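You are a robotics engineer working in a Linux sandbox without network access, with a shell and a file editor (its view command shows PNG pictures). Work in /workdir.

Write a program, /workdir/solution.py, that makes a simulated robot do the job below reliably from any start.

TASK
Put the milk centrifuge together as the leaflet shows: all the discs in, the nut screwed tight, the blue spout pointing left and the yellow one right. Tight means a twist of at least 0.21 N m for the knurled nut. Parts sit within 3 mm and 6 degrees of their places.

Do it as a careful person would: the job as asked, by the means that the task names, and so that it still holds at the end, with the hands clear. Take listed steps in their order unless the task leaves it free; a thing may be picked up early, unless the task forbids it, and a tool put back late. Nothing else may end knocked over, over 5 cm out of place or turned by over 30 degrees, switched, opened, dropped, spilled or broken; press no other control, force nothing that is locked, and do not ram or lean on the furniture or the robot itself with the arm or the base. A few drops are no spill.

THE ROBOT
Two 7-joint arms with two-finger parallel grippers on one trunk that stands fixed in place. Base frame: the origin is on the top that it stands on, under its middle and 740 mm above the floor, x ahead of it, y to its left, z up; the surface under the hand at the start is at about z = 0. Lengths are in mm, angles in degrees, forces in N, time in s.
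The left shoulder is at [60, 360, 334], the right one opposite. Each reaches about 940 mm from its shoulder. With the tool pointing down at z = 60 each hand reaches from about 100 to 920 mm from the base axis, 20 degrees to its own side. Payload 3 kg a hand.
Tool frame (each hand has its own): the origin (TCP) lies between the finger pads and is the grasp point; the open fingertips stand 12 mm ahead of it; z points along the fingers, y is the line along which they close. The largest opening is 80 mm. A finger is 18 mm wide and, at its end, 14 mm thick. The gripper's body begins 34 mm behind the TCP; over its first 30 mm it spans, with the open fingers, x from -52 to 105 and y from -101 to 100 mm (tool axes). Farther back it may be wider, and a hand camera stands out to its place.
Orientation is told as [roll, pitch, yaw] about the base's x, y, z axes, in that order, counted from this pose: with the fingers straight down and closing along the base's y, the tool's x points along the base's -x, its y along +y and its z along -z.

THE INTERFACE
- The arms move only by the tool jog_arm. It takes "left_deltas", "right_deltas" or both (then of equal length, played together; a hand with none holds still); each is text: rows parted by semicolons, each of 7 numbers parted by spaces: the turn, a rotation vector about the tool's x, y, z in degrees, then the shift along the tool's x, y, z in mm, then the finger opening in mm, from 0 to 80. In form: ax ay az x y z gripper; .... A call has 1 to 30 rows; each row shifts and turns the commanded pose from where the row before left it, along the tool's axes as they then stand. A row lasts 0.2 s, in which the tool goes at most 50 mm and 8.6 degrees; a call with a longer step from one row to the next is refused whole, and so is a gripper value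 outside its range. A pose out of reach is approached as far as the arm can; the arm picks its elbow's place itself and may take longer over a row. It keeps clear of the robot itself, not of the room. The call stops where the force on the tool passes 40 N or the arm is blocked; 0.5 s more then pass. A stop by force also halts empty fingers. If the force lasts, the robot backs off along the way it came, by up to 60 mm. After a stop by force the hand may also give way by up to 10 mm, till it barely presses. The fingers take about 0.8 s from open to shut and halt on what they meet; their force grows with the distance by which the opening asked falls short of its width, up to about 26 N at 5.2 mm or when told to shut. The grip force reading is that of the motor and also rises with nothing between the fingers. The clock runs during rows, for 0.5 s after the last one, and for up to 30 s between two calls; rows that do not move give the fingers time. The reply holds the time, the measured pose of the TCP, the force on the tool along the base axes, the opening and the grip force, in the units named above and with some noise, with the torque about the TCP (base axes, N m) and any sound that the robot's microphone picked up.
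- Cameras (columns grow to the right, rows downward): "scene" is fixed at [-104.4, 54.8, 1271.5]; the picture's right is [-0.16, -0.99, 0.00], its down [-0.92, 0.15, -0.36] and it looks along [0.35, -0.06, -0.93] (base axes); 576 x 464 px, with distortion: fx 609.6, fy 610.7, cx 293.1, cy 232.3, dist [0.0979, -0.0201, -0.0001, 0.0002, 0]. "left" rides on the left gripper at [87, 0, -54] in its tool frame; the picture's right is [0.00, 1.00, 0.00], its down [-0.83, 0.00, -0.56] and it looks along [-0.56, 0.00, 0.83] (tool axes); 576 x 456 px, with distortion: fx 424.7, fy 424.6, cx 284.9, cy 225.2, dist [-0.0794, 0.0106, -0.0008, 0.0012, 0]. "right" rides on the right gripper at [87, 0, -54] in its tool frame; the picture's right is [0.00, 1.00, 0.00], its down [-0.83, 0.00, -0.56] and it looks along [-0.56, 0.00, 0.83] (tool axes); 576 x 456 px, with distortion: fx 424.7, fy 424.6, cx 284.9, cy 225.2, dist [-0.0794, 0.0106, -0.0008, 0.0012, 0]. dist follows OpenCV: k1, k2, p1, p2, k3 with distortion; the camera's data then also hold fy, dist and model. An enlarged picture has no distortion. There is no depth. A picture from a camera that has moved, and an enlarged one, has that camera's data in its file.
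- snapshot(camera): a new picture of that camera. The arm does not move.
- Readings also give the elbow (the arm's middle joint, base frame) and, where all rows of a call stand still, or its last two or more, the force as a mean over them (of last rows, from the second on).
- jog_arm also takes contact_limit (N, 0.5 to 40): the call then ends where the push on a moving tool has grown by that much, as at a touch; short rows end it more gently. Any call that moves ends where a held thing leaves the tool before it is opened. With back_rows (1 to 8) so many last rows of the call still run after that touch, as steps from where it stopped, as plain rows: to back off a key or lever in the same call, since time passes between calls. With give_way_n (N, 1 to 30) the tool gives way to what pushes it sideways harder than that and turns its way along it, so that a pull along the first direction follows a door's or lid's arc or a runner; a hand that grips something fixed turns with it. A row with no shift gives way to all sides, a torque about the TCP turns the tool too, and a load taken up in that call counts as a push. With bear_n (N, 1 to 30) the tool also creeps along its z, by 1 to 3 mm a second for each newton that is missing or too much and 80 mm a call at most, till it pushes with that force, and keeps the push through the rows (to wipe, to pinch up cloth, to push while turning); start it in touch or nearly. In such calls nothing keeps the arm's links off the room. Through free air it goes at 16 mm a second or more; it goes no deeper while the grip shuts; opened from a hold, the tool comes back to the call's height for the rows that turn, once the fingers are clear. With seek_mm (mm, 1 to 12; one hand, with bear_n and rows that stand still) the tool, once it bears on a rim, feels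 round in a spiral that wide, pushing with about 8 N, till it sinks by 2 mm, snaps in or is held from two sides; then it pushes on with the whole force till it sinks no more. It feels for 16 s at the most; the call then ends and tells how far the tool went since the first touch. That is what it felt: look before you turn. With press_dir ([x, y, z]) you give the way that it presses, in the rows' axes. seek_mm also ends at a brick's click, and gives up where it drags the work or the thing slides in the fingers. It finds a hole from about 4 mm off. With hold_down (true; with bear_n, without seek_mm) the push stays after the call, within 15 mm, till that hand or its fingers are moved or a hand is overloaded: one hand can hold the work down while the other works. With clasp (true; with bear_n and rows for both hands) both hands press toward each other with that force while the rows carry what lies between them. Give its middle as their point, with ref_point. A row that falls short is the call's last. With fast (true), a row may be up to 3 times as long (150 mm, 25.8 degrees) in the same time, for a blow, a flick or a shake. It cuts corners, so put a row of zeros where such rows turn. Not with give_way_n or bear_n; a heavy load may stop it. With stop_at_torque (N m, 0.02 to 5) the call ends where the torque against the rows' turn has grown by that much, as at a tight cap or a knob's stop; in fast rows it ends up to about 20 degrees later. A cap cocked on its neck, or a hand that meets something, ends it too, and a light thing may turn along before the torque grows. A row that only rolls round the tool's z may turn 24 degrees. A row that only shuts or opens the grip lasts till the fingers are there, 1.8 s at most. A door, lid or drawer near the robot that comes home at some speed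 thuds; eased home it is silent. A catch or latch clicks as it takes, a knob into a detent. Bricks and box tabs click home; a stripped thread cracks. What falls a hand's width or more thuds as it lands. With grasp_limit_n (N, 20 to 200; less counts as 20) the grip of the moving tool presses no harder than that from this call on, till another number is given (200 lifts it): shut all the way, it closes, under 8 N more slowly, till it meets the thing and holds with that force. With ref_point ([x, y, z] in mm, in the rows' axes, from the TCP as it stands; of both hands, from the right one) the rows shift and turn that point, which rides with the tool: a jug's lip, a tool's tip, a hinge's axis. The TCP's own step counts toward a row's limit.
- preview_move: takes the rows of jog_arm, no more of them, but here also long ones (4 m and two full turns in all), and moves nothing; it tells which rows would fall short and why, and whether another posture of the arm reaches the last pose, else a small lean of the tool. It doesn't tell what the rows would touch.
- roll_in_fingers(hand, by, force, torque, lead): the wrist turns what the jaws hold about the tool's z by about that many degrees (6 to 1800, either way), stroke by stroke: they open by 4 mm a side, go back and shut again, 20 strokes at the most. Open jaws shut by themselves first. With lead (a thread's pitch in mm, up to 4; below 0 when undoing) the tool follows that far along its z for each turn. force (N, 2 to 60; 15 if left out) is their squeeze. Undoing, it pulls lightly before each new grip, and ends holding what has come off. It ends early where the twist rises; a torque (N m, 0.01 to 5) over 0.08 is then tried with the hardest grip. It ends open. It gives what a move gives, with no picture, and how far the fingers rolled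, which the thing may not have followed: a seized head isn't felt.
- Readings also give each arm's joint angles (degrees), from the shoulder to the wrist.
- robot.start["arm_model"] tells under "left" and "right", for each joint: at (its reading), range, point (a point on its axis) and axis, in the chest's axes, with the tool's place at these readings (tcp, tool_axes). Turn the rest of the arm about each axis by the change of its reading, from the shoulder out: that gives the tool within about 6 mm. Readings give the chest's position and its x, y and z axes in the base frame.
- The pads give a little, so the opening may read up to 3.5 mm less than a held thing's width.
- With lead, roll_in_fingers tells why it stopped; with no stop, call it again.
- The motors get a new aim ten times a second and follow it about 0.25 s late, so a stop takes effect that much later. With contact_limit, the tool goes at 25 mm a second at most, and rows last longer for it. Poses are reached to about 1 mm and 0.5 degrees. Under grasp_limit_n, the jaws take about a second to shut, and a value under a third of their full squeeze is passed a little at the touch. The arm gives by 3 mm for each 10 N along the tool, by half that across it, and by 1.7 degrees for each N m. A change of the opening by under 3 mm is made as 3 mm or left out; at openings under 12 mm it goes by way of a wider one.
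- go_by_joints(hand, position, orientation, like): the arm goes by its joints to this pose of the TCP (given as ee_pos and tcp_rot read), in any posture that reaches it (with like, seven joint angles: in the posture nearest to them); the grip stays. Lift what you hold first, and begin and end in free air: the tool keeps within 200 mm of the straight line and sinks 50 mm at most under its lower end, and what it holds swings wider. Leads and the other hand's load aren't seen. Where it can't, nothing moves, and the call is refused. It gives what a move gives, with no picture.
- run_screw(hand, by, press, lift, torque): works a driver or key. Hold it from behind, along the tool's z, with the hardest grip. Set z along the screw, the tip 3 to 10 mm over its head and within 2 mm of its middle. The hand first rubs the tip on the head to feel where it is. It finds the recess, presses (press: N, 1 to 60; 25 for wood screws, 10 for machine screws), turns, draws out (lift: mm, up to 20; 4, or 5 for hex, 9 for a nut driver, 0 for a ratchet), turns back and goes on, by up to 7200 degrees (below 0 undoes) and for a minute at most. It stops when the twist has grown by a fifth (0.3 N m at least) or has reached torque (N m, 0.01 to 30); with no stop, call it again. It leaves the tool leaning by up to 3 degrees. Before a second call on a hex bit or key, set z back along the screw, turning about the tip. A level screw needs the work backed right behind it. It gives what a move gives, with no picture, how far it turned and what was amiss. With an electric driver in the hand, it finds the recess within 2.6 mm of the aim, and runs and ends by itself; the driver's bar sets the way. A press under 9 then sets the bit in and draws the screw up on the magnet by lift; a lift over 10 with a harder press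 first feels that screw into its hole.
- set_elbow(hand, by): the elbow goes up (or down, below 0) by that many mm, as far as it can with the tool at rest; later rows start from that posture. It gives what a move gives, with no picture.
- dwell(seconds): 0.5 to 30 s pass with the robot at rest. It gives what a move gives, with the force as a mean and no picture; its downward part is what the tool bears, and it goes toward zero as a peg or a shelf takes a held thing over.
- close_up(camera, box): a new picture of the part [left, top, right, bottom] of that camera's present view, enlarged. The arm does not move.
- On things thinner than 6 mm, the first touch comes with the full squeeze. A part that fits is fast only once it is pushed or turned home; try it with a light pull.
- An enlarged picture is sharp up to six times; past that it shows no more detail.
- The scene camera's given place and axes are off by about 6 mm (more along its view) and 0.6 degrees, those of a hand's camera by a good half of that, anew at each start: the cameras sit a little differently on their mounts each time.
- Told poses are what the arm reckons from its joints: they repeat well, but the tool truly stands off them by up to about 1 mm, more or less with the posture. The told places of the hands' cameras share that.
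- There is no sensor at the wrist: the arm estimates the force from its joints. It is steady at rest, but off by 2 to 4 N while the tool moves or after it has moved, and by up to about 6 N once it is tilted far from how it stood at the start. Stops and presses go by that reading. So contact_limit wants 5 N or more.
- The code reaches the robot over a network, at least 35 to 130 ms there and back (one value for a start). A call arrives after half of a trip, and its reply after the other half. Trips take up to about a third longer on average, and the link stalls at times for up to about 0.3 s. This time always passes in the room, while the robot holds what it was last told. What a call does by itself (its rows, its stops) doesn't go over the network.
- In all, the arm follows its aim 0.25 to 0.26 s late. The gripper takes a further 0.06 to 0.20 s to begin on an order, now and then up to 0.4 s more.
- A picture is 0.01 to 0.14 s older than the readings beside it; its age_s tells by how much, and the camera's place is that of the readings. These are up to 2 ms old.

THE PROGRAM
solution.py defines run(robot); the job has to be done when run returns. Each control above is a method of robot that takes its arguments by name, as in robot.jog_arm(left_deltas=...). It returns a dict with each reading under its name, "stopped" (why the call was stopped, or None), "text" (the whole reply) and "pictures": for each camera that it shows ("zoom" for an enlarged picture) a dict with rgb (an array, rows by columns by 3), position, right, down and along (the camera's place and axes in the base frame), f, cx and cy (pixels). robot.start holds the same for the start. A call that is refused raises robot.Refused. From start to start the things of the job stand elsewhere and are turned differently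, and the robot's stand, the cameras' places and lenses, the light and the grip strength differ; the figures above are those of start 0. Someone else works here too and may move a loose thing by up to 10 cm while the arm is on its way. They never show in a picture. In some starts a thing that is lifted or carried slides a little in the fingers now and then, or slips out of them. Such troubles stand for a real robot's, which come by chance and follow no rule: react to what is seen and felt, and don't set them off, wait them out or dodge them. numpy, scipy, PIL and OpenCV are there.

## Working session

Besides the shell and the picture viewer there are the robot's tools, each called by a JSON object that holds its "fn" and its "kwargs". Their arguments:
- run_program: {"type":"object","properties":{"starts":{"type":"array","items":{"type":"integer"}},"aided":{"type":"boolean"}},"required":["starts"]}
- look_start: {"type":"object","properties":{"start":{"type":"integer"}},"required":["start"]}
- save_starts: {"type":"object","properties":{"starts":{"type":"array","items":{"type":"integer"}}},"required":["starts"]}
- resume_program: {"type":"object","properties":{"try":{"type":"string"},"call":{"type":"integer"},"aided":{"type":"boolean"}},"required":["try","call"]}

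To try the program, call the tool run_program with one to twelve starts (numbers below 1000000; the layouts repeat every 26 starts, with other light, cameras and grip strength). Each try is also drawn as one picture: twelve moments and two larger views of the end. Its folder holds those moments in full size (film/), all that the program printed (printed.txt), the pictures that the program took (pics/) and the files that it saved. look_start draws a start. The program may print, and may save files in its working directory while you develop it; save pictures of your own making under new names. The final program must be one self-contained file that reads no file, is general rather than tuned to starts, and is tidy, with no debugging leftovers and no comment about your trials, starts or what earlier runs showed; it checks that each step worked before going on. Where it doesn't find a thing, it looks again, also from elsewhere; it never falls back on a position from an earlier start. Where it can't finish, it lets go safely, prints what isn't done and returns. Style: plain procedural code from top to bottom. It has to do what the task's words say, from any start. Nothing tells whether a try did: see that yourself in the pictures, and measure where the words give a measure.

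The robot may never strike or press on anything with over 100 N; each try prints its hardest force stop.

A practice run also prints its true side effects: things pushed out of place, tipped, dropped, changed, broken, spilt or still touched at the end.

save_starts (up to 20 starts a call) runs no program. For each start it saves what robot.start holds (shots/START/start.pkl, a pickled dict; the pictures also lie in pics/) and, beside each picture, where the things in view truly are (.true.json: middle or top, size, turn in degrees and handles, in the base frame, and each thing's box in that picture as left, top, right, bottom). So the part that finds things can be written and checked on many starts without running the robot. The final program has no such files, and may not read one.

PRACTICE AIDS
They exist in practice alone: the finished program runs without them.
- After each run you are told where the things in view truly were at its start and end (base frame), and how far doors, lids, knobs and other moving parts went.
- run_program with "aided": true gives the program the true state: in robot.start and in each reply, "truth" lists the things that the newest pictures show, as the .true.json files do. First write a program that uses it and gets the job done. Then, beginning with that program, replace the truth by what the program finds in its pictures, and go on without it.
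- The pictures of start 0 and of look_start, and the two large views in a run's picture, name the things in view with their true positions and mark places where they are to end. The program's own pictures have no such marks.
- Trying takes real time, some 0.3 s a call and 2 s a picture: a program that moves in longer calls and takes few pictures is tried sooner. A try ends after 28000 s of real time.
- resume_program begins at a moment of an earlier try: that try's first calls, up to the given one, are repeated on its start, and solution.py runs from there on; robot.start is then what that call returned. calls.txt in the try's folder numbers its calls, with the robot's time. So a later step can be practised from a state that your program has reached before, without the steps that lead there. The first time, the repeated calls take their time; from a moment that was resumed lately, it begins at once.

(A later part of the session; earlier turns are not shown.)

```bash
cd /workdir; cat src/f_motion.py src/g_task.py src/z_dev.py
```

```text
# ---------------------------------------------------------------- moving

class Setback(Exception):
    """A step did not go as it should."""


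def call(control, **arguments):
    reply = getattr(now.robot, control)(**arguments)
    now.reading.update(reply)
    note_reply(control, arguments, reply)
    return reply


def joints(hand):
    return np.array(now.reading[hand + '_joint angles'], float)


def tool(hand):
    R = Rotation.from_euler('xyz', now.reading[hand + '_tcp_rot'], degrees=True).as_matrix()
    return pose(now.reading[hand + '_ee_pos'] + now.offsets[hand], R @ DOWN)


def width(hand):
    return now.reading[hand + '_width']


def look(hand):
    return view_of(hand, call('snapshot', camera=hand)['pictures'][hand])


def rows_to(hand, goal, step):
    """Rows that lead the tool straight to the goal."""
    start = tool(hand)
    shift, swing = goal[:3, 3] - start[:3, 3], spin_of(start[:3, :3].T @ goal[:3, :3])
    count = int(max(length(shift) / step, length(swing) / min(step, 7))) + 1
    return [[*swing / count, *shift / count @ start[:3, :3] @ spin(swing * k / count), now.opening[hand]]
            for k in range(count)]


def as_deltas(hand, rows):
    return {hand + '_deltas': ';'.join(' '.join('%.3f' % v for v in row) for row in rows)}


def play(hand, rows, **options):
    """Runs the rows; gives why they were stopped, or None."""
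    for first in range(0, len(rows), 30):
        stopped = call('jog_arm', **as_deltas(hand, rows[first:first + 30]), **options)['stopped']
        if stopped:
            return stopped
    return None


def still(hand, count):
    return [[0, 0, 0, 0, 0, 0, now.opening[hand]]] * count


def jog(hand, goal, step=30, **options):
    return play(hand, rows_to(hand, goal, step), **options)


def reaches(hand, goal):
    """Whether the tool can go straight there."""
    return 'short' not in now.robot.preview_move(**as_deltas(hand, rows_to(hand, goal, 30)))['text']


def settle(hand, goal, within=0.6):
    """Brings the tool to the goal as exactly as the arm can."""
    for attempt in range(7):
        stopped = jog(hand, goal, 20)
        allowed = within if attempt < 3 else 0.4 * attempt
        if apart(tool(hand), goal) < allowed and abs(tool(hand) - goal)[2, 3] < 1.5:
            return
        if stopped:
            break
    raise Setback('the %s hand does not get where it should' % hand)


def lower(hand, goal, gently):
    """Lowers the tool to the goal or until it touches, for the last few mm gently."""
    for _ in range(3):
        height = tool(hand)[2, 3]
        stopped = height > goal[2, 3] + gently + 1 and jog(hand, raised(goal, gently), 3, contact_limit=9)
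        stopped = stopped or jog(hand, goal, 1, contact_limit=6)
        note('   lower', (stopped or '')[:60], tool(hand)[2, 3] - goal[2, 3])
        if not stopped or tool(hand)[2, 3] < goal[2, 3] + gently + 1 or tool(hand)[2, 3] > height - 1:
            return


def set_fingers(hand, opening):
    now.opening[hand] = opening
    play(hand, still(hand, 3))


def posts_of(thing):
    """Upright posts that cover a thing; under the tank on the machine there is room."""
    part = PARTS[thing.name]
    corners = np.vstack([part.profile, (part.profile + np.roll(part.profile, 1, 0)) / 2])
    posts = [(0, 0, r, z) for r, z in corners if lying(thing.pose)
             or not np.any((corners[:, 0] >= r) & (corners[:, 1] >= z) & (corners.sum(1) > r + z))]
    posts += [(piece.pose[0, 3] + k * piece.half[0], 0, 1.3 * piece.half[1] + piece.coat,
               piece.corners[:, 2].max() + piece.coat) for piece in part.bars for k in (-0.8, -0.4, 0, 0.4, 0.8)]
    posts = np.array(posts, float)
    tops = apply(thing.pose, posts[:, [0, 1, 3]])
    posts = np.column_stack([tops[:, :2], posts[:, 2], tops[:, 2] + posts[:, 2] * length(thing.pose[:2, 2])])
    return standing(posts, thing.pose[2, 3] + 9) if thing.name == 'tank' and thing.pose[2, 3] > 150 else standing(posts)


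def obstacles(without=()):
    things = [thing for thing in now.loose + now.stack if not any(thing is other for other in without)]
    return np.vstack([now.fixtures] + [posts_of(thing) for thing in things])


def load_balls(name, grip):
    """Balls in the tool's frame round a part that is held with that pose."""
    part = PARTS[name]
    rims = [max(part.radius - 8, 0) * heading(np.arange(0, 360, 36)) + z * Z for z in (10, part.height - 6)]
    points = apply(grip, np.vstack(rims + [piece.corners for piece in part.bars]))
    return np.column_stack([points, np.full(len(points), 12)])


def riding(hand):
    """Balls round the fingers and what they hold."""
    if now.held and now.held.hand == hand:
        return np.vstack([finger_balls(width(hand)), load_balls(now.held.name, now.held.grip)])
    return finger_balls(width(hand))


def best_posture(hand, poses, posts, berth=0):
    """The easiest posture for the first pose from which the arm goes on to the others.

    Gives its ease and the joint angles; the other arm is taken to be at rest.
    """
    q = postures(hand, poses[0])
    ease = -0.06 * np.abs(q[:, [0, 2, 4]]).sum(1) - 0.01 * np.abs(q - joints(hand)).sum(1)
    worst, here = np.full(len(q), 99.0), q
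    for T in poses:
        options = postures(hand, T)
        if len(options) == 0 or len(q) == 0:
            return -np.inf, None
        steps = length(here[:, None] - options)
        here = options[steps.argmin(1)]
        gap = gaps(hand, here, np.zeros((0, 4)), posts, RESTING)
        room = np.maximum(3 * (gap[:, 1] - berth) + 3, 2 + (gap[:, 1] - berth) / 3)
        worst = np.minimum.reduce([worst, slack(here), gap[:, 0] - 2.5, room, 3 * gap[:, 2], 70 - steps.min(1)])
    ease = np.where(worst > 1, ease + 20 * np.log(np.clip(worst, 1, 20)), -np.inf)
    return ease.max(), q[ease.argmax()]


def swing(hand, q, splits=2):
    """One move by the joints; where the robot finds no way it is tried in halves."""
    T = tool_at(hand, q)
    angles = Rotation.from_matrix(T[:3, :3] @ DOWN).as_euler('xyz', degrees=True)
    try:
        reply = call('go_by_joints', hand=hand, position=T[:3, 3].tolist(), orientation=angles.tolist(),
                     like=q.tolist())
    except now.robot.Refused:
        note('refused', hand, joints(hand), q)
        if splits == 0:
            note(now.robot.preview_move(**as_deltas(hand, rows_to(hand, T, 30)))['text'])
            return np.abs(joints(hand) - q).max() < 25 and reaches(hand, T) and not jog(hand, T, 20)
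        return swing(hand, (joints(hand) + q) / 2, splits - 1) and swing(hand, q, splits - 1)
    if reply['stopped']:
        raise Setback('the %s arm was stopped on its way: %s' % (hand, reply['stopped']))
    return True


def travel(hand, q, alone=True):
    """Takes the arm to that posture, clear of everything; if alone, with the other one out of the way."""
    if alone:
        rest(OTHER[hand])
    for _ in range(3):
        route = way(hand, q, riding(hand), obstacles())
        if route and all(swing(hand, piece) for goal in route for piece in pieces(hand, joints(hand), goal)):
            return
    raise Setback('the %s arm finds no way' % hand)


def rest(hand):
    if np.abs(joints(hand) - RESTING).max() > 12:
        travel(hand, RESTING, False)


# ---------------------------------------------------------------- getting to know the place

def look_down(hand, place, distance, slant=0):
    """A view of a place on the table from above, or None if the hand cannot get there."""
    options, aimed = [], apply(now.mounts[hand], distance * Z)
    for yaw in range(-180, 180, 30):
        R = pointing(yaw, 34 - slant)
        T = pose([*place, 0] - R @ aimed, R)
        ease, q = best_posture(hand, [T], obstacles(), 25)
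        sight = np.linspace([*place, 0], (T @ now.mounts[hand])[:3, 3], 12)[2:]
        options.append((ease - 0.15 * abs(yaw), min(post_gaps(sight, 40, obstacles(now.loose)), 0), q))
    for ease, _, q in sorted(options, key=lambda option: -option[0] - option[1])[:2]:
        if ease > -20:
            with suppress(Setback):
                travel(hand, q)
                return look(hand)
    return None


def find_machine():
    for hand, y in (('left', 0), ('right', -100), ('left', 200), ('right', -300)):
        view = look_down(hand, (320, y), 520)
        if view is not None:
            now.table[hand] = table_colour([view])
            for T in proposals([view], 'machine', rests('machine'))[:3]:
                T, support = locate([view], 'machine', T, (3, 3, 4, 0, 0, 0))
                if support > 0.2 and colour_share([view], 'green', T, PARTS['machine'].patch) > 0.5:
                    return raised(T, -T[2, 3])
    raise Setback('the machine is not to be seen')


def look_round(hand, lift):
    """Views of the machine with the hand turned about over it."""
    facing = np.degrees(np.arctan2(*(now.machine[:3, 3] - MIRROR[hand] @ SHOULDER)[1::-1]))
    views = []
    for choices in ([(330, 0, 20), (300, 0, 25), (300, 30, 20), (300, -30, 20)],
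                    [(235, yaw, 0) for yaw in (-105, -90, -70, -50)],
                    [(235, 0, 0)],
                    [(235, yaw, 0) for yaw in (105, 90, 70, 50)]):
        for height, yaw, pitch in choices:
            T = pose(now.machine[:3, 3] + (height + lift) * Z, pointing(facing + yaw, pitch))
            ease, q = best_posture(hand, [T], obstacles())
            if ease > 5:
                travel(hand, q)
                views.append(look(hand))
                break
    return views


def calibrate(hand):
    """Finds how the hand's camera sits, and makes both arms agree on the machine's place."""
    views = look_round(hand, 0)
    sightings = [locate([view], 'machine', now.machine, (6, 6, 4, 0, 0, 0))[0][:3, 3] for view in views]
    middle = np.mean(sightings, 0) * (1, 1, 0)
    x, support = match(views, PARTS['machine'],
                       lambda x, view: np.linalg.inv(view.told @ nudge(x)) @ pose(middle + [x[6], x[7], 0]),
                       (3, 3, 3, 0.3, 0.3, 0.3, 2, 2))
    note('calibrated', hand, len(views), x, support, middle[:2] + x[6:])
    if len(views) < 3 or support < 0.25:
        raise Setback('the %s camera could not be calibrated' % hand)
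    now.corrections[hand] = nudge(x)
    if hand == HANDS[0]:
        now.machine[:2, 3] = middle[:2] + x[6:]
    now.offsets[hand][:2] += now.machine[:2, 3] - middle[:2] - x[6:]
    return views


def machine_yaw(views):
    """The way that the machine is turned, from the bolts in its foot."""
    yaws = np.arange(-30, 30.1, 0.5)
    bright = np.zeros(len(yaws))
    for view in views:
        bolts = now.machine[:3, 3] + 62 * heading(yaws[:, None] + (45, 135, 225, 315)) + 12 * Z
        places = pixels(view, apply(np.linalg.inv(eye_of(view)), bolts))
        red = cv2.GaussianBlur(view.rgb[..., 0] * view.free, (0, 0), 2)
        bright += sample(red, places).sum(1)
    return yaws[bright.argmax()]


def find_leaflet(views):
    """The leaflet stands somewhere along the back of the table."""
    guesses = [pose(now.machine[:3, 3] + (297, aside, 0)) for aside in range(-225, 226, 25)]
    T, support = max((locate(views, 'leaflet', guess, (12, 10, 0, 0, 0, 2)) for guess in guesses),
                     key=lambda fit: fit[1])
    note('machine yaw', yaw_of(now.machine), 'leaflet', T[:2, 3], yaw_of(T), support)
    if support < 0.15:
        raise Setback('the leaflet is not to be seen')
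    return T


def box(T, low, high):
    """The six planes (normal, distance) round a box."""
    normals = np.vstack([T[:3, :3].T, -T[:3, :3].T])
    return np.column_stack([normals, np.concatenate([high, -np.array(low)]) + normals @ T[:3, 3]])


def wooden_things(views):
    """The solids and posts of the peg board and of the block."""
    wood = (colour_chart(views, 'wood', np.array([10 * Z])) > 0.5).astype(np.uint8)
    wood = cv2.morphologyEx(wood, cv2.MORPH_OPEN, np.ones((3, 3)))
    solids, posts = [], []
    for contour in cv2.findContours(wood, cv2.RETR_EXTERNAL, cv2.CHAIN_APPROX_NONE)[0]:
        middle, size, yaw = cv2.minAreaRect(contour)
        T, half = pose([*(CHART_CORNER + CELL * np.array(middle)), 0], turn(2, yaw)), CELL * np.array(size) / 2
        if half.min() > 18 and in_the_open(T):
            note('wood', T[:2, 3], 2 * half, yaw)
            solids.append(box(T, [*-half, -50], [*half, 10]))
            counts = np.maximum(np.round(half / 41), 1)
            posts += [(*apply(T, (x, y, 0))[:2], 17, 36) for x in 82 * (np.arange(counts[0]) - counts[0] / 2 + 0.5)
                      for y in 82 * (np.arange(counts[1]) - counts[1] / 2 + 0.5)]
    return solids, posts


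def survey():
    """Calibrates the cameras, and finds the machine, the parts and all that is in the way."""
    walls = [np.array([[-1.0, 0, 0, -835]]), np.array([[0.0, 1, 0, -600]])]
    now.solids = walls + [box(np.eye(4), (560, -600, 0), (860, 600, 290))]
    now.fixtures = standing([(310, y, 90, 170) for y in (-200, -100, 0, 100)])
    for hand in HANDS:
        jog(hand, raised(tool(hand), np.clip(450 - tool(hand)[2, 3], 0, 150)))
    now.machine = find_machine()
    x, y, _ = now.machine[:3, 3]
    walls[1][0, 3] = y - 700
    now.fixtures = standing([(x, y, 70, 85), (x, y, 10, 160)])
    views, near_views = [], []
    for hand, side in zip(HANDS, (1, -1)):
        near_views += calibrate(hand)
        own = [look_down(hand, (ahead, y + side * aside), 520)
               for ahead, aside in ((290, 150), (560, 150), (560, 430), (290, 430))]
        own = [view for view in own if view is not None]
        now.table[hand] = table_colour(own or near_views[-3:])
        views += own
    now.machine[:3, :3] = turn(2, machine_yaw(near_views))
    now.leaflet = find_leaflet(views)
    face = PARTS['leaflet'].bars[0].pose
    tent = np.vstack([box(now.leaflet, (-3, -213, 0), (200, 213, 272)),
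                      box(now.leaflet @ face, (-200, -300, -300), (200, 300, 3))[2]])
    solids, pegs = wooden_things(views)
    now.solids = walls + [tent] + solids
    body = [(0, 0, 70, 12), (0, 0, 54, 72), (-48, -18, 17, 55), (-48, 0, 17, 55), (-48, 18, 17, 55)]
    cord = [(60 + 15 * k, 0, 9, top) for k, top in enumerate((32, 30, 24, 14, 10, 10, 10))]
    now.fixtures = standing([(*apply(now.machine, (a, b, 0))[:2], r, top) for a, b, r, top in body + cord] + pegs)
    now.stack = [Record(name='machine', pose=now.machine)]
    now.loose = find(views, ORDER, [rests])
    note('found', [(thing.name, *thing.pose[:3, 3].round().tolist(), round(float(thing.score), 2)) for thing in now.loose])


# ---------------------------------------------------------------- development only
import pickle, time, os, traceback
np.set_printoptions(precision=1, suppress=True, linewidth=200)
LOG, SAID, VIEWS = [], [], []
NOTES = open('notes.txt', 'w')
CALLS = [0]
T0 = time.time()


def note(*items):
    if not items or items[0] is None: return
    words = ['%d|%.0f|%.0f' % (CALLS[0], now.reading['time'], time.time() - T0), *['%.2f' % v if isinstance(v, (float, np.floating)) else v for v in items]]
    print(*words, file=NOTES, flush=True)
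    if items[0] in ('WRONG', 'SOUND') and len(SAID) < 8:
        SAID.append(1)
        print(*words)


SEEN_KEYS = set()


def note_reply(control, arguments, reply):
    if reply['stopped'] and ('contact_limit' not in arguments or 'passed' in reply['stopped']): note('STOPPED', control, reply['stopped'][:110])
    for line in reply['text'].split('\n'):
        key = line.split(':')[0]
        if key not in now.robot.start and not key.startswith('stopped') and 'stops so far' not in key and control != 'snapshot' and not key.startswith(('left', 'right')): note('SOUND', line[:150])


def remember(view, name, T):
    LOG.append(dict(call=view.call, camera=view.camera, told=view.told, name=name, pose=T, tool=view.tool, eye=eye_of(view), width=width(view.camera),
                    held=now.held and now.held.name, stack=[(t.name, t.pose) for t in now.stack]))


class Counted:
    def __init__(self, robot):
        self.robot, self.start, self.Refused = robot, robot.start, robot.Refused

    def __getattr__(self, name):
        def counted(**kw):
            reply = getattr(self.robot, name)(**kw)
            CALLS[0] += 1
            return reply
        return counted


plain_look = look


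def look(hand):
    view = plain_look(hand)
    view.call = CALLS[0]
    VIEWS.append(dict(call=view.call, camera=hand, width=width(hand), joints=joints(hand), place=view.tool[:3, 3]))
    return view


STATES = {}


def checkpoint():
    state = {k: v for k, v in vars(now).items() if k not in ('robot', 'options')}
    state['reading'] = {k: v for k, v in now.reading.items() if k != 'pictures'}
    STATES[CALLS[0]] = pickle.dumps(state)


plain_assemble, plain_run, plain_press = assemble, run, press_tap


def press_tap():
    checkpoint()
    note('===== press')
    plain_press()


def assemble(name):
    checkpoint()
    if len(now.stack) == 1: print('missing', missing())
    if len(now.stack) > STOP_AFTER:
        raise SystemExit
    note('=====', name)
    plain_assemble(name)


def run(robot):
    try:
        if RESUME:
            now.pegs = []
            vars(now).update(pickle.loads(RESUME[1]))
            CALLS[0] = RESUME[0]
            now.fixtures = standing(now.fixtures[:, :4])
            now.robot = Counted(robot)
            for name in ORDER[len(now.stack) - 1:]:
                if not persist(assemble, name): raise SystemExit
            persist(press_tap) and persist(centre_tower)
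            for hand in HANDS:
                rest(hand)
        else:
            plain_run(Counted(robot))
    except SystemExit:
        pass
    except Exception:
        print(traceback.format_exc()[-400:])
        note(traceback.format_exc())
    pickle.dump(dict(log=LOG, states=STATES, views=VIEWS), open('log.pkl', 'wb'))
```

```bash
cd /workdir; sed -n 1,290p src/h_pick.py
```

```text
# ---------------------------------------------------------------- keeping track of the loose parts

def missing():
    """The names of the parts whose whereabouts are not known."""
    names = list(ORDER)
    for thing in now.stack[1:] + now.loose + ([now.held] if now.held else []):
        names.remove(thing.name)
    return names


def forget(thing):
    now.loose = [other for other in now.loose if other is not thing]


def lose(thing, why):
    """Notes that a thing is not where it was taken to be."""
    forget(thing)
    now.mistaken.append(thing)
    now.hints = [thing.pose[:2, 3]]
    raise Setback(why)


def look_at(place, distance, slant=0):
    """A list with a view of the place by either hand; it is empty if neither gets there."""
    hand = 'left' if place[1] > 0 else 'right'
    view = look_down(hand, place, distance, slant) or look_down(OTHER[hand], place, distance, slant)
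    return [view] if view else []


def by_its_tube(views, T):
    """The blue spout's pose: its ring is the same both ways round, but its tube slopes toward the foot."""
    def support(T):
        return locate(views, 'tube', T, (0.5, 0.5, 0.5, 0, 0, 2), [(PARTS['blue spout'], T)])[1] + 0.02 * T[2, 2]

    return max(T, T @ pose(49.7 * Z, turn(0, 180)), key=support)


def search(hints):
    """Looks for the missing parts, first where the hints say and then all over the table.

    What shows from above must also show from the side, which tells as well which way up it lies.
    A faint sighting counts only if there is no better one.
    """
    y, stances, faint = now.machine[1, 3], [rests, landings, tumbles], []
    around = [hint + 130 * heading(angle)[:2] for hint in hints for angle in (0, 90, 180, 270)]
    all_over = [(ahead, y + aside) for aside in (-480, -240, 0, 240, 480) for ahead in (250, 520)]
    for place in [*hints, *around, *all_over]:
        if not missing():
            return
        views = look_at(place, 430)
        for thing in find(views, 3 * missing(), stances):
            if thing.name in missing() and could_be(thing) and not overlaps(thing, faint):
                middle = middle_of(thing)
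                closer = look_at(middle, 230 + 2 * PARTS[thing.name].radius, 30) or look_at(middle, 400, 25)
                note('search', np.array(place), missing(), len(closer), thing.name, thing.pose[:3, 3], round(tilt_of(thing.pose)), thing.score)
                for found in find(views + closer, [thing.name], stances, middle):
                    if found.name == 'blue spout':
                        found.pose = by_its_tube(closer, found.pose)
                    note('   search gives', found.pose[:3, 3], round(tilt_of(found.pose)), found.score)
                    (now.loose if found.score > 0.28 else faint).append(found)
    for thing in sorted(faint, key=lambda thing: -thing.score):
        if thing.name in missing() and could_be(thing):
            now.loose.append(thing)
    now.mistaken = []


def review(hand, thing):
    """Makes sure that a thing and its neighbours still are where they were; says whether they are."""
    view = look_down(hand, thing.pose[:2, 3], 430)
    moved = []
    for other in now.loose if view else ():
        if apart(other.pose, thing.pose) < 170 + PARTS[other.name].radius and showing([view], other.name, other.pose):
            seen = examine([view], other.name, other.pose)
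            note('   review', other.name, seen.support, apart(seen.pose, other.pose))
            if seen.support < 0.2 or apart(seen.pose, other.pose) > 6:
                note('moved?', other.name, other.pose[:3, 3], seen.pose[:3, 3], seen.support)
                moved.append(other)
    for other in moved:
        forget(other)
    if moved:
        search([other.pose[:2, 3] for other in moved])
    for other in moved:
        again = [new for new in now.loose if new.name == other.name and length((new.pose - other.pose)[:3, 3]) < 5]
        if not again:
            return False
        forget(again[0])
        now.loose.append(other)
    return True


def measure(view, thing, spread):
    """Measures a loose thing anew from close by."""
    part = PARTS[thing.name]
    swivel, rise, lean = 3 * bool(part.bars or lying(thing.pose)), 1, 1.5 * (thing.name != 'tap')
    if not at_rest(thing.name, thing.pose):
        rise, lean = 1.3 * spread, 1.5 * spread
    T, support = locate([view], thing.name, thing.pose, (spread, spread, rise, lean, lean, swivel),
                        pivot=part.height / 2 * Z)
    note('measured', thing.name, T[:3, 3], (T - thing.pose)[:3, 3], 'tilt', tilt_of(T), support)
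    for height in (0, ON_PEG):
        if abs(T[2, 3] - height) < 3 and tilt_of(T) < 3.5:
            level = pose([*T[:2, 3], height], turn(2, yaw_of(T)))
            T, support = locate([view], thing.name, level, (1, 1, 0.2, 0, 0, swivel))
            note('   level', T[:3, 3], support)
    remember(view, thing.name, T)
    if support < 0.22:
        lose(thing, 'the %s is not where it was' % thing.name)
    thing.pose = T


# ---------------------------------------------------------------- planning a grip

# The hand's pitch and its height over the grip, in the order in which they are tried.
APPROACHES = [(0, 65), (20, 65), (42, 65), (0, 25), (32, 45), (-8, 45), (-22, 45)]


def seat_of(name):
    """Where the next part of that name belongs."""
    height = HANDLING[name].seat + 3.5 * sum(thing.name == name == 'disc' for thing in now.stack)
    yaw = yaw_of(now.machine) + (-90 if name == 'yellow spout' else 90)
    return pose(now.machine[:3, 3] + height * Z, turn(2, yaw))


def on_peg(name, T):
    return name == 'disc' and T[2, 3] > ON_PEG / 2 and at_rest(name, T)


def clearance(thing):
    """How far above its grip the fingers are clear of a thing."""
    tips = 15 if 'spout' in thing.name else HANDLING[thing.name].tips
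    part = PARTS[thing.name]
    return max(part.radius + 10, 25) if lying(thing.pose) else part.height + 5 - tips


def grips(thing, pitch):
    """The ways to hold a thing with the hand at that pitch.

    Each gives the tool's pose in the thing's frame, the width between the pads, and whether the
    thing can be put into the machine with it.
    """
    name, how = thing.name, HANDLING[thing.name]
    tips = pose(-turn(1, pitch) @ (9 * np.sign(pitch), 0, -FINGER_AHEAD), pointing(0, pitch))
    if lying(thing.pose) and name != 'tap':
        yield from ((hold, span, False) for hold, span in tumbled_grips(thing, pitch) if second_grips(name, hold, span))
        return
    if lying(thing.pose):
        yield from ((hold @ tips, span, final and pitch > 40) for hold, span, final in lying_tap_grips(thing.pose))
        return
    final = {'ring': pitch > 40, 'nut': pitch == 0, 'float': pitch == 0, 'blue spout': False}.get(name, True)
    height = how.tips - 2 * on_peg(name, thing.pose)
    for side in (1, -1) if how.out else (1,):
        for yaw in range(0, 360, 90 if name == 'tap' else 15):
            T = pose(0 * Z, turn(2, yaw)) @ pose((0, side * how.out, height), turn(0, -side * how.lean)) @ tips
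            if 'spout' not in name or abs(wrap(yaw + side * 90)) > 35:
                yield T, 44 if name == 'tap' and yaw % 180 else how.width, final
    if 'spout' in name:
        yield pose((84 - 0.3 * pitch, 0, 27), pointing(0, pitch)), 21, pitch > 35 or name == 'yellow spout'
        if pitch == 0:
            yield pose((84, 0, 27), pointing(180)), 21, True


def lying_tap_grips(T):
    """Places for the fingertips on the tap's handle and stem; from the handle's side, it can be put in."""
    if T[2, 0] > 0.7:
        up, places = turn(1, 90), [((-4, 0, 75), (0, 180), 14), ((8, 0, 75), (90, -90), 14), ((-9, 0, 45), (0, 180), 8)]
    else:
        up, places = turn(0, -90), [((0, -6, 75), (90, -90), 44), ((0, -6, 55), (90, -90), 8), ((0, -6, 30), (90, -90), 8),
                                    ((14, -6, 75), (0, 180), 14), ((-14, -6, 75), (0, 180), 14)]
    for place, yaws, span in places:
        for hold in (pose(place, up @ turn(2, yaw)) for yaw in yaws):
            yield hold, span, place[2] == 75 and hold[2, 0] > 0.9


def tumbled_grips(thing, pitch):
    """Grips on a part that has fallen over: across its foot, across its two ends, or on the wall of its foot."""
    part, up = PARTS[thing.name], thing.pose[2, :3]
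    outward = heading(np.degrees(np.arctan2(up[1], up[0])) + np.arange(0, 360, 15))
    if part.radius > 40 and up[2] < -0.7:
        bearings = [(46 * out + 6 * Z, side * out, 5.5) for out in outward for side in (1, -1)]
    elif part.radius > 40 or thing.name in ('nut', 'float'):
        bearings = [((part.radius - 6) * outward[0] + part.height / 2 * Z, side * Z, part.height) for side in (1, -1)]
    else:
        widest = part.profile[part.profile[:, 0] == part.radius, 1].mean()
        bearings = [(widest * Z, out, 2 * part.radius) for out in outward]
    for point, across, span in bearings:
        down = unit(across * (across @ up) - up)
        R = np.column_stack([np.cross(across, down), across, down]) @ turn(1, pitch)
        hold = pose(point - R @ PADS, R)
        if abs(across @ up) < 0.4 and apply(np.linalg.inv(hold), part.skin)[:, 2].min() > -PALM:
            yield hold, span


def second_grips(name, first, first_span):
    """The usual grips that the other hand can take while one holds the part at that pose, best first."""
    taken, options = hand_balls(first, first_span + 10), []
    for pitch in (0, 20, 42):
        for hold, span, _ in grips(Record(name=name, pose=rests(name)[-1]), pitch):
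            gap = ball_gaps(*hand_balls(hold, span + HANDLING[name].spare), *taken)
            if gap > 3:
                options.append((min(gap, 25) - 0.15 * pitch, hold, span))
    return [option[1:] for option in sorted(options, key=lambda option: -option[0])]


def lowest(name, grip, seat):
    """The lowest height to which a held part's foot is taken; discs slide down the rest of the way."""
    if name == 'disc':
        return max(127, seat[2, 3] + 12) - np.linalg.inv(grip)[2, 3]
    return seat[2, 3] + {'ring': 1.5, 'nut': 6}.get(name, -2.5)


def placing(hand, name, grip):
    """The easiest way to bring a held part to its seat: the ease, the posture over it and the seat."""
    options, hover = [], max(posts_of(thing)[:, 3].max() for thing in now.stack) + 30
    for yaw in {'tap': (0, 180), 'blue spout': (0,), 'yellow spout': (0,)}.get(name, range(0, 360, 30)):
        seat = seat_of(name) @ pose(0 * Z, turn(2, yaw))
        heights = hover, lowest(name, grip, seat)
        poses = [raised(seat, height - seat[2, 3]) @ np.linalg.inv(grip) for height in heights]
        if name == 'nut':
            poses += [poses[1] @ pose(0 * Z, turn(2, roll)) for roll in np.linspace(0, STROKE, 6)[1:]]
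        options.append((*best_posture(hand, poses, obstacles(now.stack)), seat))
    return max(options, key=lambda option: option[0])


def finger_room(T, opening, posts):
    """The gap between the open fingers at T and what stands round them."""
    balls = finger_balls(opening)
    middles = apply(T, balls[:, :3])
    under = (middles[:, 2] - balls[:, 3]).min() + 3
    return min(room_gap(middles, balls[:, 3], posts), 10 * under if under < 0 else 99)


def pick_plans(thing, posts, final):
    """Ways to pick a thing up, best first; if final, only those with which it can be put in."""
    plans = []
    for pitch, hover in APPROACHES:
        hover, places = max(hover, clearance(thing) + 5), {}
        for index, (hold, span, fit) in enumerate(grips(thing, pitch)):
            T, grip, opening = thing.pose @ hold, np.linalg.inv(hold), min(span + HANDLING[thing.name].spare, 80)
            room = finger_room(T, opening, posts)
            for hand in HANDS if fit or not final else ():
                ease, q = best_posture(hand, [raised(T, hover), T], posts)
                kind = (hand, index if PARTS[thing.name].bars else round(grip[1, 3]))
                if ease > -np.inf and kind not in places:
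                    places[kind] = placing(hand, thing.name, grip)[0] if final else 50
                if ease > -np.inf and places[kind] > -np.inf:
                    ease += 0.5 * places[kind] + 3 * min(places[kind], 0)
                    ease += 2 * min(room, 8) + 10 * min(room, 0) - 0.4 * abs(pitch) - 200 * max(abs(T[2, 1]) - 0.15, 0)
                    plans.append(Record(thing=thing, hand=hand, grip=grip, span=span, opening=opening, posture=q,
                                        ease=ease, hover=hover))
                    note(setattr(plans[-1], 'room', room) or setattr(plans[-1], 'pitch', pitch))
        if ease_of(plans) > 50:
            break
    return sorted(plans, key=lambda plan: -plan.ease)


def ease_of(plans):
    return max([plan.ease for plan in plans], default=-np.inf)


# ---------------------------------------------------------------- picking up

def empty(hand):
    return width(hand) < 0.5


def in_tool(view, name, guess, spread, covers=()):
    """A held part's pose in the tool's frame, and how well the view bears it out.

    The spread is given level along the pads, across them and downward; it turns about the pads.
    """
    across = view.tool[:3, 1]
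    along = unit(np.cross(Z, across))
    axes = np.column_stack([along, across, np.cross(along, across)])
    T, support = locate([view], name, view.tool @ guess, spread, covers, axes, apply(np.linalg.inv(guess), PADS))
    return np.linalg.inv(view.tool) @ T, support


def check_grip(view, covers=(), touched=False):
    """Follows how the held part has slid in the fingers, or has been tipped by a touch."""
    held = now.held
    spread = (0.7, 0.7, 3, 1.5, 4, 2 * bool(PARTS[held.name].bars))
    _, support = in_tool(view, held.name, held.seen, (0.1, 0.1, 0.1, 0.1, 0.1, 0), covers)
    slid, better = in_tool(view, held.name, held.seen, spread, covers)
    if max(support, better) < 0.75 * held.support:
        guesses = [held.first] + [pose(-slide * view.tool[2, :3]) @ held.seen for slide in (6, 12)]
        if touched:
            guesses += [pose(PADS, turn(1, tip)) @ pose(-PADS) @ held.seen for tip in (-24, -16, -8, 8, 16, 24)]
        fits = [in_tool(view, held.name, guess, spread, covers) for guess in guesses]
```

```bash
cd /workdir; sed -n 290,560p src/h_pick.py
```

```text
        fits = [in_tool(view, held.name, guess, spread, covers) for guess in guesses]
        far, best = max(fits, key=lambda fit: fit[1])
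        if best > 1.2 * max(support, better) + 0.03:
            slid, better = far, best
    note('in hand', held.name, 'same', support, 'slid', better, (slid - held.seen)[:3, 3], spin_of((slid @ np.linalg.inv(held.seen))[:3, :3]), width(held.hand), 'of', held.support)
    remember(view, held.name, view.tool @ slid)
    if empty(held.hand) or max(support, better) < min(0.17, 0.5 * held.support - 0.03):
        raise Setback('the %s has slipped' % held.name)
    if better > 1.15 * support + 0.02:
        held.grip, held.seen = slid @ np.linalg.inv(held.seen) @ held.grip, slid


def grasp(thing, hand, grip, span):
    """Lowers the open fingers round a thing and shuts them; says whether they hold it."""
    goal = thing.pose @ np.linalg.inv(grip)
    settle(hand, raised(goal, clearance(thing)))
    lower(hand, goal, 3)
    note('down', (tool(hand) - goal)[:3, 3], now.reading[hand + '_force'])
    return tool(hand)[2, 3] < goal[2, 3] + 4 and shut_on(thing, hand, span)


def shut_on(thing, hand, span):
    """Shuts the fingers; if they hold the thing, it is measured in them."""
    name, opening = thing.name, now.opening[hand]
    set_fingers(hand, 0)
    note('shut', width(hand), now.reading[hand + '_grip_force'], now.reading[hand + '_force'])
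    if empty(hand) or not span - 5 < width(hand) < span + 2.5:
        set_fingers(hand, opening)
        return False
    view, swivel = look(hand), 1.5 * bool(PARTS[name].bars or lying(thing.pose))
    pivot = (np.linalg.inv(thing.pose) @ view.tool)[:3, 3]
    T, support = locate([view], name, thing.pose, (1, 1, 0.2, 0.2, 0.2, swivel), pivot=pivot)
    grip = np.linalg.inv(view.tool) @ T
    seen, better = in_tool(view, name, grip, (1, 0.7, 1, 1, 1.5, swivel))
    now.held = Record(name=name, hand=hand, span=span, home=T, first=seen, seen=seen, support=better,
                      grip=seen if better > 1.4 * support else grip)
    note('gripped', grip[:3, 3], (T - thing.pose)[:3, 3], support, 'free', (seen - grip)[:3, 3], spin_of((seen @ np.linalg.inv(grip))[:3, :3]), better)
    remember(view, name, T)
    return True


def approach(plans):
    """Brings a hand over the thing that the plans are for; gives the plan that it follows."""
    thing = plans[0].thing
    if not review(plans[0].hand, thing):
        raise Setback('something has been moved')
    for plan in plans[now.retries % 2::2][:4] or plans:
        with suppress(Setback):
            note('plan', thing.name, plan.hand, plan.posture, 'pitch', plan.pitch, 'span', plan.span, plan.ease, plan.room)
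            travel(plan.hand, plan.posture)
            if reaches(plan.hand, thing.pose @ np.linalg.inv(plan.grip)):
                return plan
    raise Setback('no hand gets to the %s' % thing.name)


def pick(plans):
    plan = approach(plans)
    thing, hand = plan.thing, plan.hand
    set_fingers(hand, plan.opening)
    measure(look(hand), thing, 3)
    jog(hand, raised(thing.pose @ np.linalg.inv(plan.grip), clearance(thing)))
    measure(look(hand), thing, 1)
    if not grasp(thing, hand, plan.grip, plan.span):
        lose(thing, 'the fingers have missed the %s' % thing.name)
    forget(thing)
    if on_peg(thing.name, now.held.home):
        now.pegs.append(now.held.home)
    if jog(hand, raised(tool(hand), 22), 4) or jog(hand, raised(tool(hand), plan.hover - 22), 15):
        raise Setback('the %s does not come up' % thing.name)
    check_grip(look(hand))


def release():
    """Opens the fingers a little and draws the hand up."""
    hand = now.held.hand
    set_fingers(hand, min(now.held.span + (5 if now.held.name == 'float' else 9), 80))
    now.held = None
    jog(hand, raised(tool(hand), 25), 5)
    jog(hand, raised(tool(hand), 40))


def free_places(name, home):
    """Poses at which a part would have room on the table: near its home, then where both hands reach."""
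    rest_pose = pose(0 * Z)
    if lying(home):
        rest_pose = laid(name, home[:3, :3]) if name != 'tap' else PROPPED if home[2, 0] > 0.7 else FLAT
    reach = max([PARTS[name].radius + 25] + [length(piece.corners).max() for piece in PARTS[name].bars])
    spots = np.array([(x, now.machine[1, 3] + y, 0) for x in range(240, 640, 20) for y in range(-560, 561, 20)])
    posts = np.vstack([obstacles(), ROBOT_POSTS + (0, 0, 50, 0, 0), standing([(*now.machine[:2, 3], 110, 300)])])
    room = room_gap(spots[:, None] + 5 * Z, np.array([reach]), posts)
    chosen = []
    for centre, count in ((home[:3, 3], 6), (450 * X, 11)):
        order = np.argsort(0.05 * length(spots - centre) - np.minimum(room, 50))
        for spot in spots[order][room[order] > 0]:
            if len(chosen) < count and all(length(spot - other) > 70 for other in chosen):
                chosen.append(spot)
    return [[pose(spot, turn(2, yaw)) @ rest_pose for yaw in range(0, 360, 30)] for spot in chosen]


def free_pegs(name, home):
    """The same for a disc on the pegs that have been cleared, nearest first."""
    if name != 'disc' or lying(home):
        return []
    pegs = [T for T in now.pegs if all(apart(T, other.pose) > 55 for other in now.loose)]
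    return [[pose([*T[:2, 3], ON_PEG], turn(2, yaw)) for yaw in range(0, 360, 30)]
            for T in sorted(pegs, key=lambda T: apart(T, home))]


def put_down(places):
    """Sets the held part down at a place from which it is easily put in; says whether there is one."""
    held, posts, options = now.held, obstacles(), []
    for poses in places(held.name, held.home):
        tools = [T @ np.linalg.inv(held.grip) for T in poses]
        ways = [(*best_posture(held.hand, [raised(T, 65), T], posts), T) for T in tools]
        ways = sorted((option for option in ways if option[0] > 10),
                      key=lambda option: 0.1 * np.abs(option[1] - joints(held.hand)).sum() - option[0])
        for ease, q, T in ways[:8 if PARTS[held.name].bars else 1]:
            again = pick_plans(Record(name=held.name, pose=T @ held.grip), posts, True)
            options.append((min(ease + 30, ease_of(again)), q, T))
        if any(option[0] > 65 for option in options):
            break
    if not options:
        return False
    ease, q, T = max(options, key=lambda option: option[0])
    home = T @ held.grip
    note('aside', held.name, home[:3, 3], yaw_of(home), ease, q - joints(held.hand))
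    travel(held.hand, q)
    with suppress(Setback):
        check_grip(look(held.hand))
    T = home @ np.linalg.inv(held.grip)
    with suppress(Setback):
        settle(held.hand, raised(T, 14), 1)
    lower(held.hand, raised(T, -3), 7)
    if empty(held.hand):
        raise Setback('the %s has slipped' % held.name)
    home[:2, 3] = (tool(held.hand) @ held.grip)[:2, 3]
    now.loose.append(Record(name=held.name, pose=home))
    release()
    return True


def put_aside():
    if not put_down(free_pegs) and not put_down(free_places):
        raise Setback('there is no room to put the %s down' % now.held.name)


def backed(T, distance):
    return T @ pose(-distance * Z)


def meetings(hold):
    """Ways to show the held part to the other hand for that grip: the ease and the two postures."""
    held, posts = now.held, obstacles()
    first, taker = np.linalg.inv(held.grip), OTHER[held.hand]
    leftward = unit((backed(first, 200) - backed(hold, 200))[:3, 3]) * (1 if taker == 'right' else -1)
    ahead = unit(np.cross(leftward, (0.3, 0.5, 0.8)))
    for place, angle in product(product((430, 510), (-120, 0, 120), (250, 350)), range(0, 360, 30)):
        T = pose(place, turn(1, angle) @ np.array([ahead, leftward, np.cross(ahead, leftward)]))
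        ease, q = best_posture(held.hand, [T @ first, backed(T @ first, 70)], posts, 20)
        if ease > 0 and room_gap(apply(T, PARTS[held.name].skin), 30, posts) > 0:
            other_ease, other_q = best_posture(taker, [backed(T @ hold, 70), T @ hold], posts, 20)
            if other_ease > 0 and robot_gap(taker, *arm_balls(taker, other_q), q) > 3:
                yield min(ease, other_ease) - 0.05 * place[2], q, other_q


def hand_over():
    """Passes a part that is held the wrong way up to the other hand, which takes it the right way up."""
    held = now.held
    name, giver, taker = held.name, held.hand, OTHER[held.hand]
    options = [(*meeting, hold, span) for hold, span in second_grips(name, np.linalg.inv(held.grip), held.span)[:4]
               for meeting in meetings(hold)]
    if not options:
        raise Setback('the hands cannot meet to turn the %s over' % name)
    ease, q, other_q, hold, span = max(options, key=lambda option: option[0])
    note('meeting', ease, tool_at(giver, q)[:3, 3], q, other_q, hold[:3, 3])
    travel(giver, q)
    set_fingers(taker, span + HANDLING[name].spare)
    travel(taker, other_q, False)
    thing = Record(name=name, pose=tool(giver) @ held.grip)
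    for distance, spread in ((35, 3), (0, 1)):
        view = look(taker)
        T, support = locate([view], name, thing.pose, [spread] * 3 + [2 * spread] * 3, pivot=apply(hold, PADS))
        note('   offered', (T - thing.pose)[:3, 3], spin_of(T[:3, :3] @ thing.pose[:3, :3].T), support)
        remember(view, name, T)
        thing.pose = T
        if empty(giver) or support < 0.2 or jog(taker, backed(T @ hold, distance), 4, contact_limit=9):
            break
    note('   reached', (np.linalg.inv(thing.pose @ hold) @ tool(taker))[:3, 3])
    taken = length((tool(taker) - thing.pose @ hold)[:3, 3]) < 3 and shut_on(thing, taker, span)
    if taken:
        now.held.home = pose([*held.home[:2, 3], 0])
        set_fingers(giver, min(held.span + 14, 80))
    free = giver if taken else taker
    jog(free, backed(tool(free), 70), 10)
    rest(free)
    if not taken:
        raise Setback('the other hand does not get hold of the %s' % name)


def shift(thing):
    """Moves a thing to a better place on the table, and sets it upright; says whether it could."""
    plans = pick_plans(thing, obstacles([thing]), False)
    if plans:
        pick(plans)
        if lying(thing.pose) and thing.name != 'tap':
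            hand_over()
        put_aside()
    return bool(plans)


def covering(thing):
    """The loose things that lean on this one."""
    return [other for other in now.loose if other.pose[2, 3] > thing.pose[2, 3] + 1.5 and tilt_of(other.pose) > 3
            and not lying(other.pose)
            and apart(thing.pose, other.pose) < PARTS[thing.name].radius + PARTS[other.name].radius - 1]


def make_room(name):
    """Moves aside what could hardly be reached once that part is on the machine."""
    posts = np.vstack([obstacles(now.loose), posts_of(Record(name=name, pose=seat_of(name)))])
    for thing in list(now.loose):
        if thing.name != name and apart(thing.pose, now.machine) < 250 and any(thing is other for other in now.loose):
            later = ease_of(pick_plans(thing, posts, False))
            if later < 30 and ease_of(pick_plans(thing, obstacles([thing]), False)) > later + 20:
                note('make room', thing.name, later)
                shift(thing)


def fetch(name):
    """Picks up a part of that name, after moving away whatever hinders that."""
    for wished_ease in (35, 35, 0, -np.inf):
        if name in missing():
            search(now.hints)
        things = [thing for thing in now.loose if thing.name == name]
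        if not things:
            raise Setback('the %s is not to be found' % name)
        things.sort(key=lambda thing: 99 * len(covering(thing)) - thing.pose[2, 3]
                    + 9 * now.retries * now.dice.random())
        thing, plans = things[0], []
        if covering(thing) and shift(covering(thing)[0]):
            continue
        for other in things:
            if ease_of(plans) < 50 and (other is thing or not covering(other)):
                plans = max(plans, pick_plans(other, obstacles([other]), True), key=ease_of)
        thing = plans[0].thing if plans else thing
        if ease_of(plans) < wished_ease:
            if ease_of(pick_plans(thing, obstacles([thing]), False)) > ease_of(plans) + 35 and shift(thing):
                continue
            neighbours = sorted(now.loose, key=lambda other: apart(other.pose, thing.pose))[1:4]
            helpful = [other for other in neighbours if apart(other.pose, thing.pose) < 200
                       and ease_of(pick_plans(thing, obstacles([thing, other]), False)) > max(ease_of(plans) + 35, 0)]
            if helpful and shift(helpful[0]):
                continue
        if plans:
            return pick(plans)
    forget(thing)
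    now.hints = [thing.pose[:2, 3]]
    raise Setback('no hand gets to the %s' % name)
```

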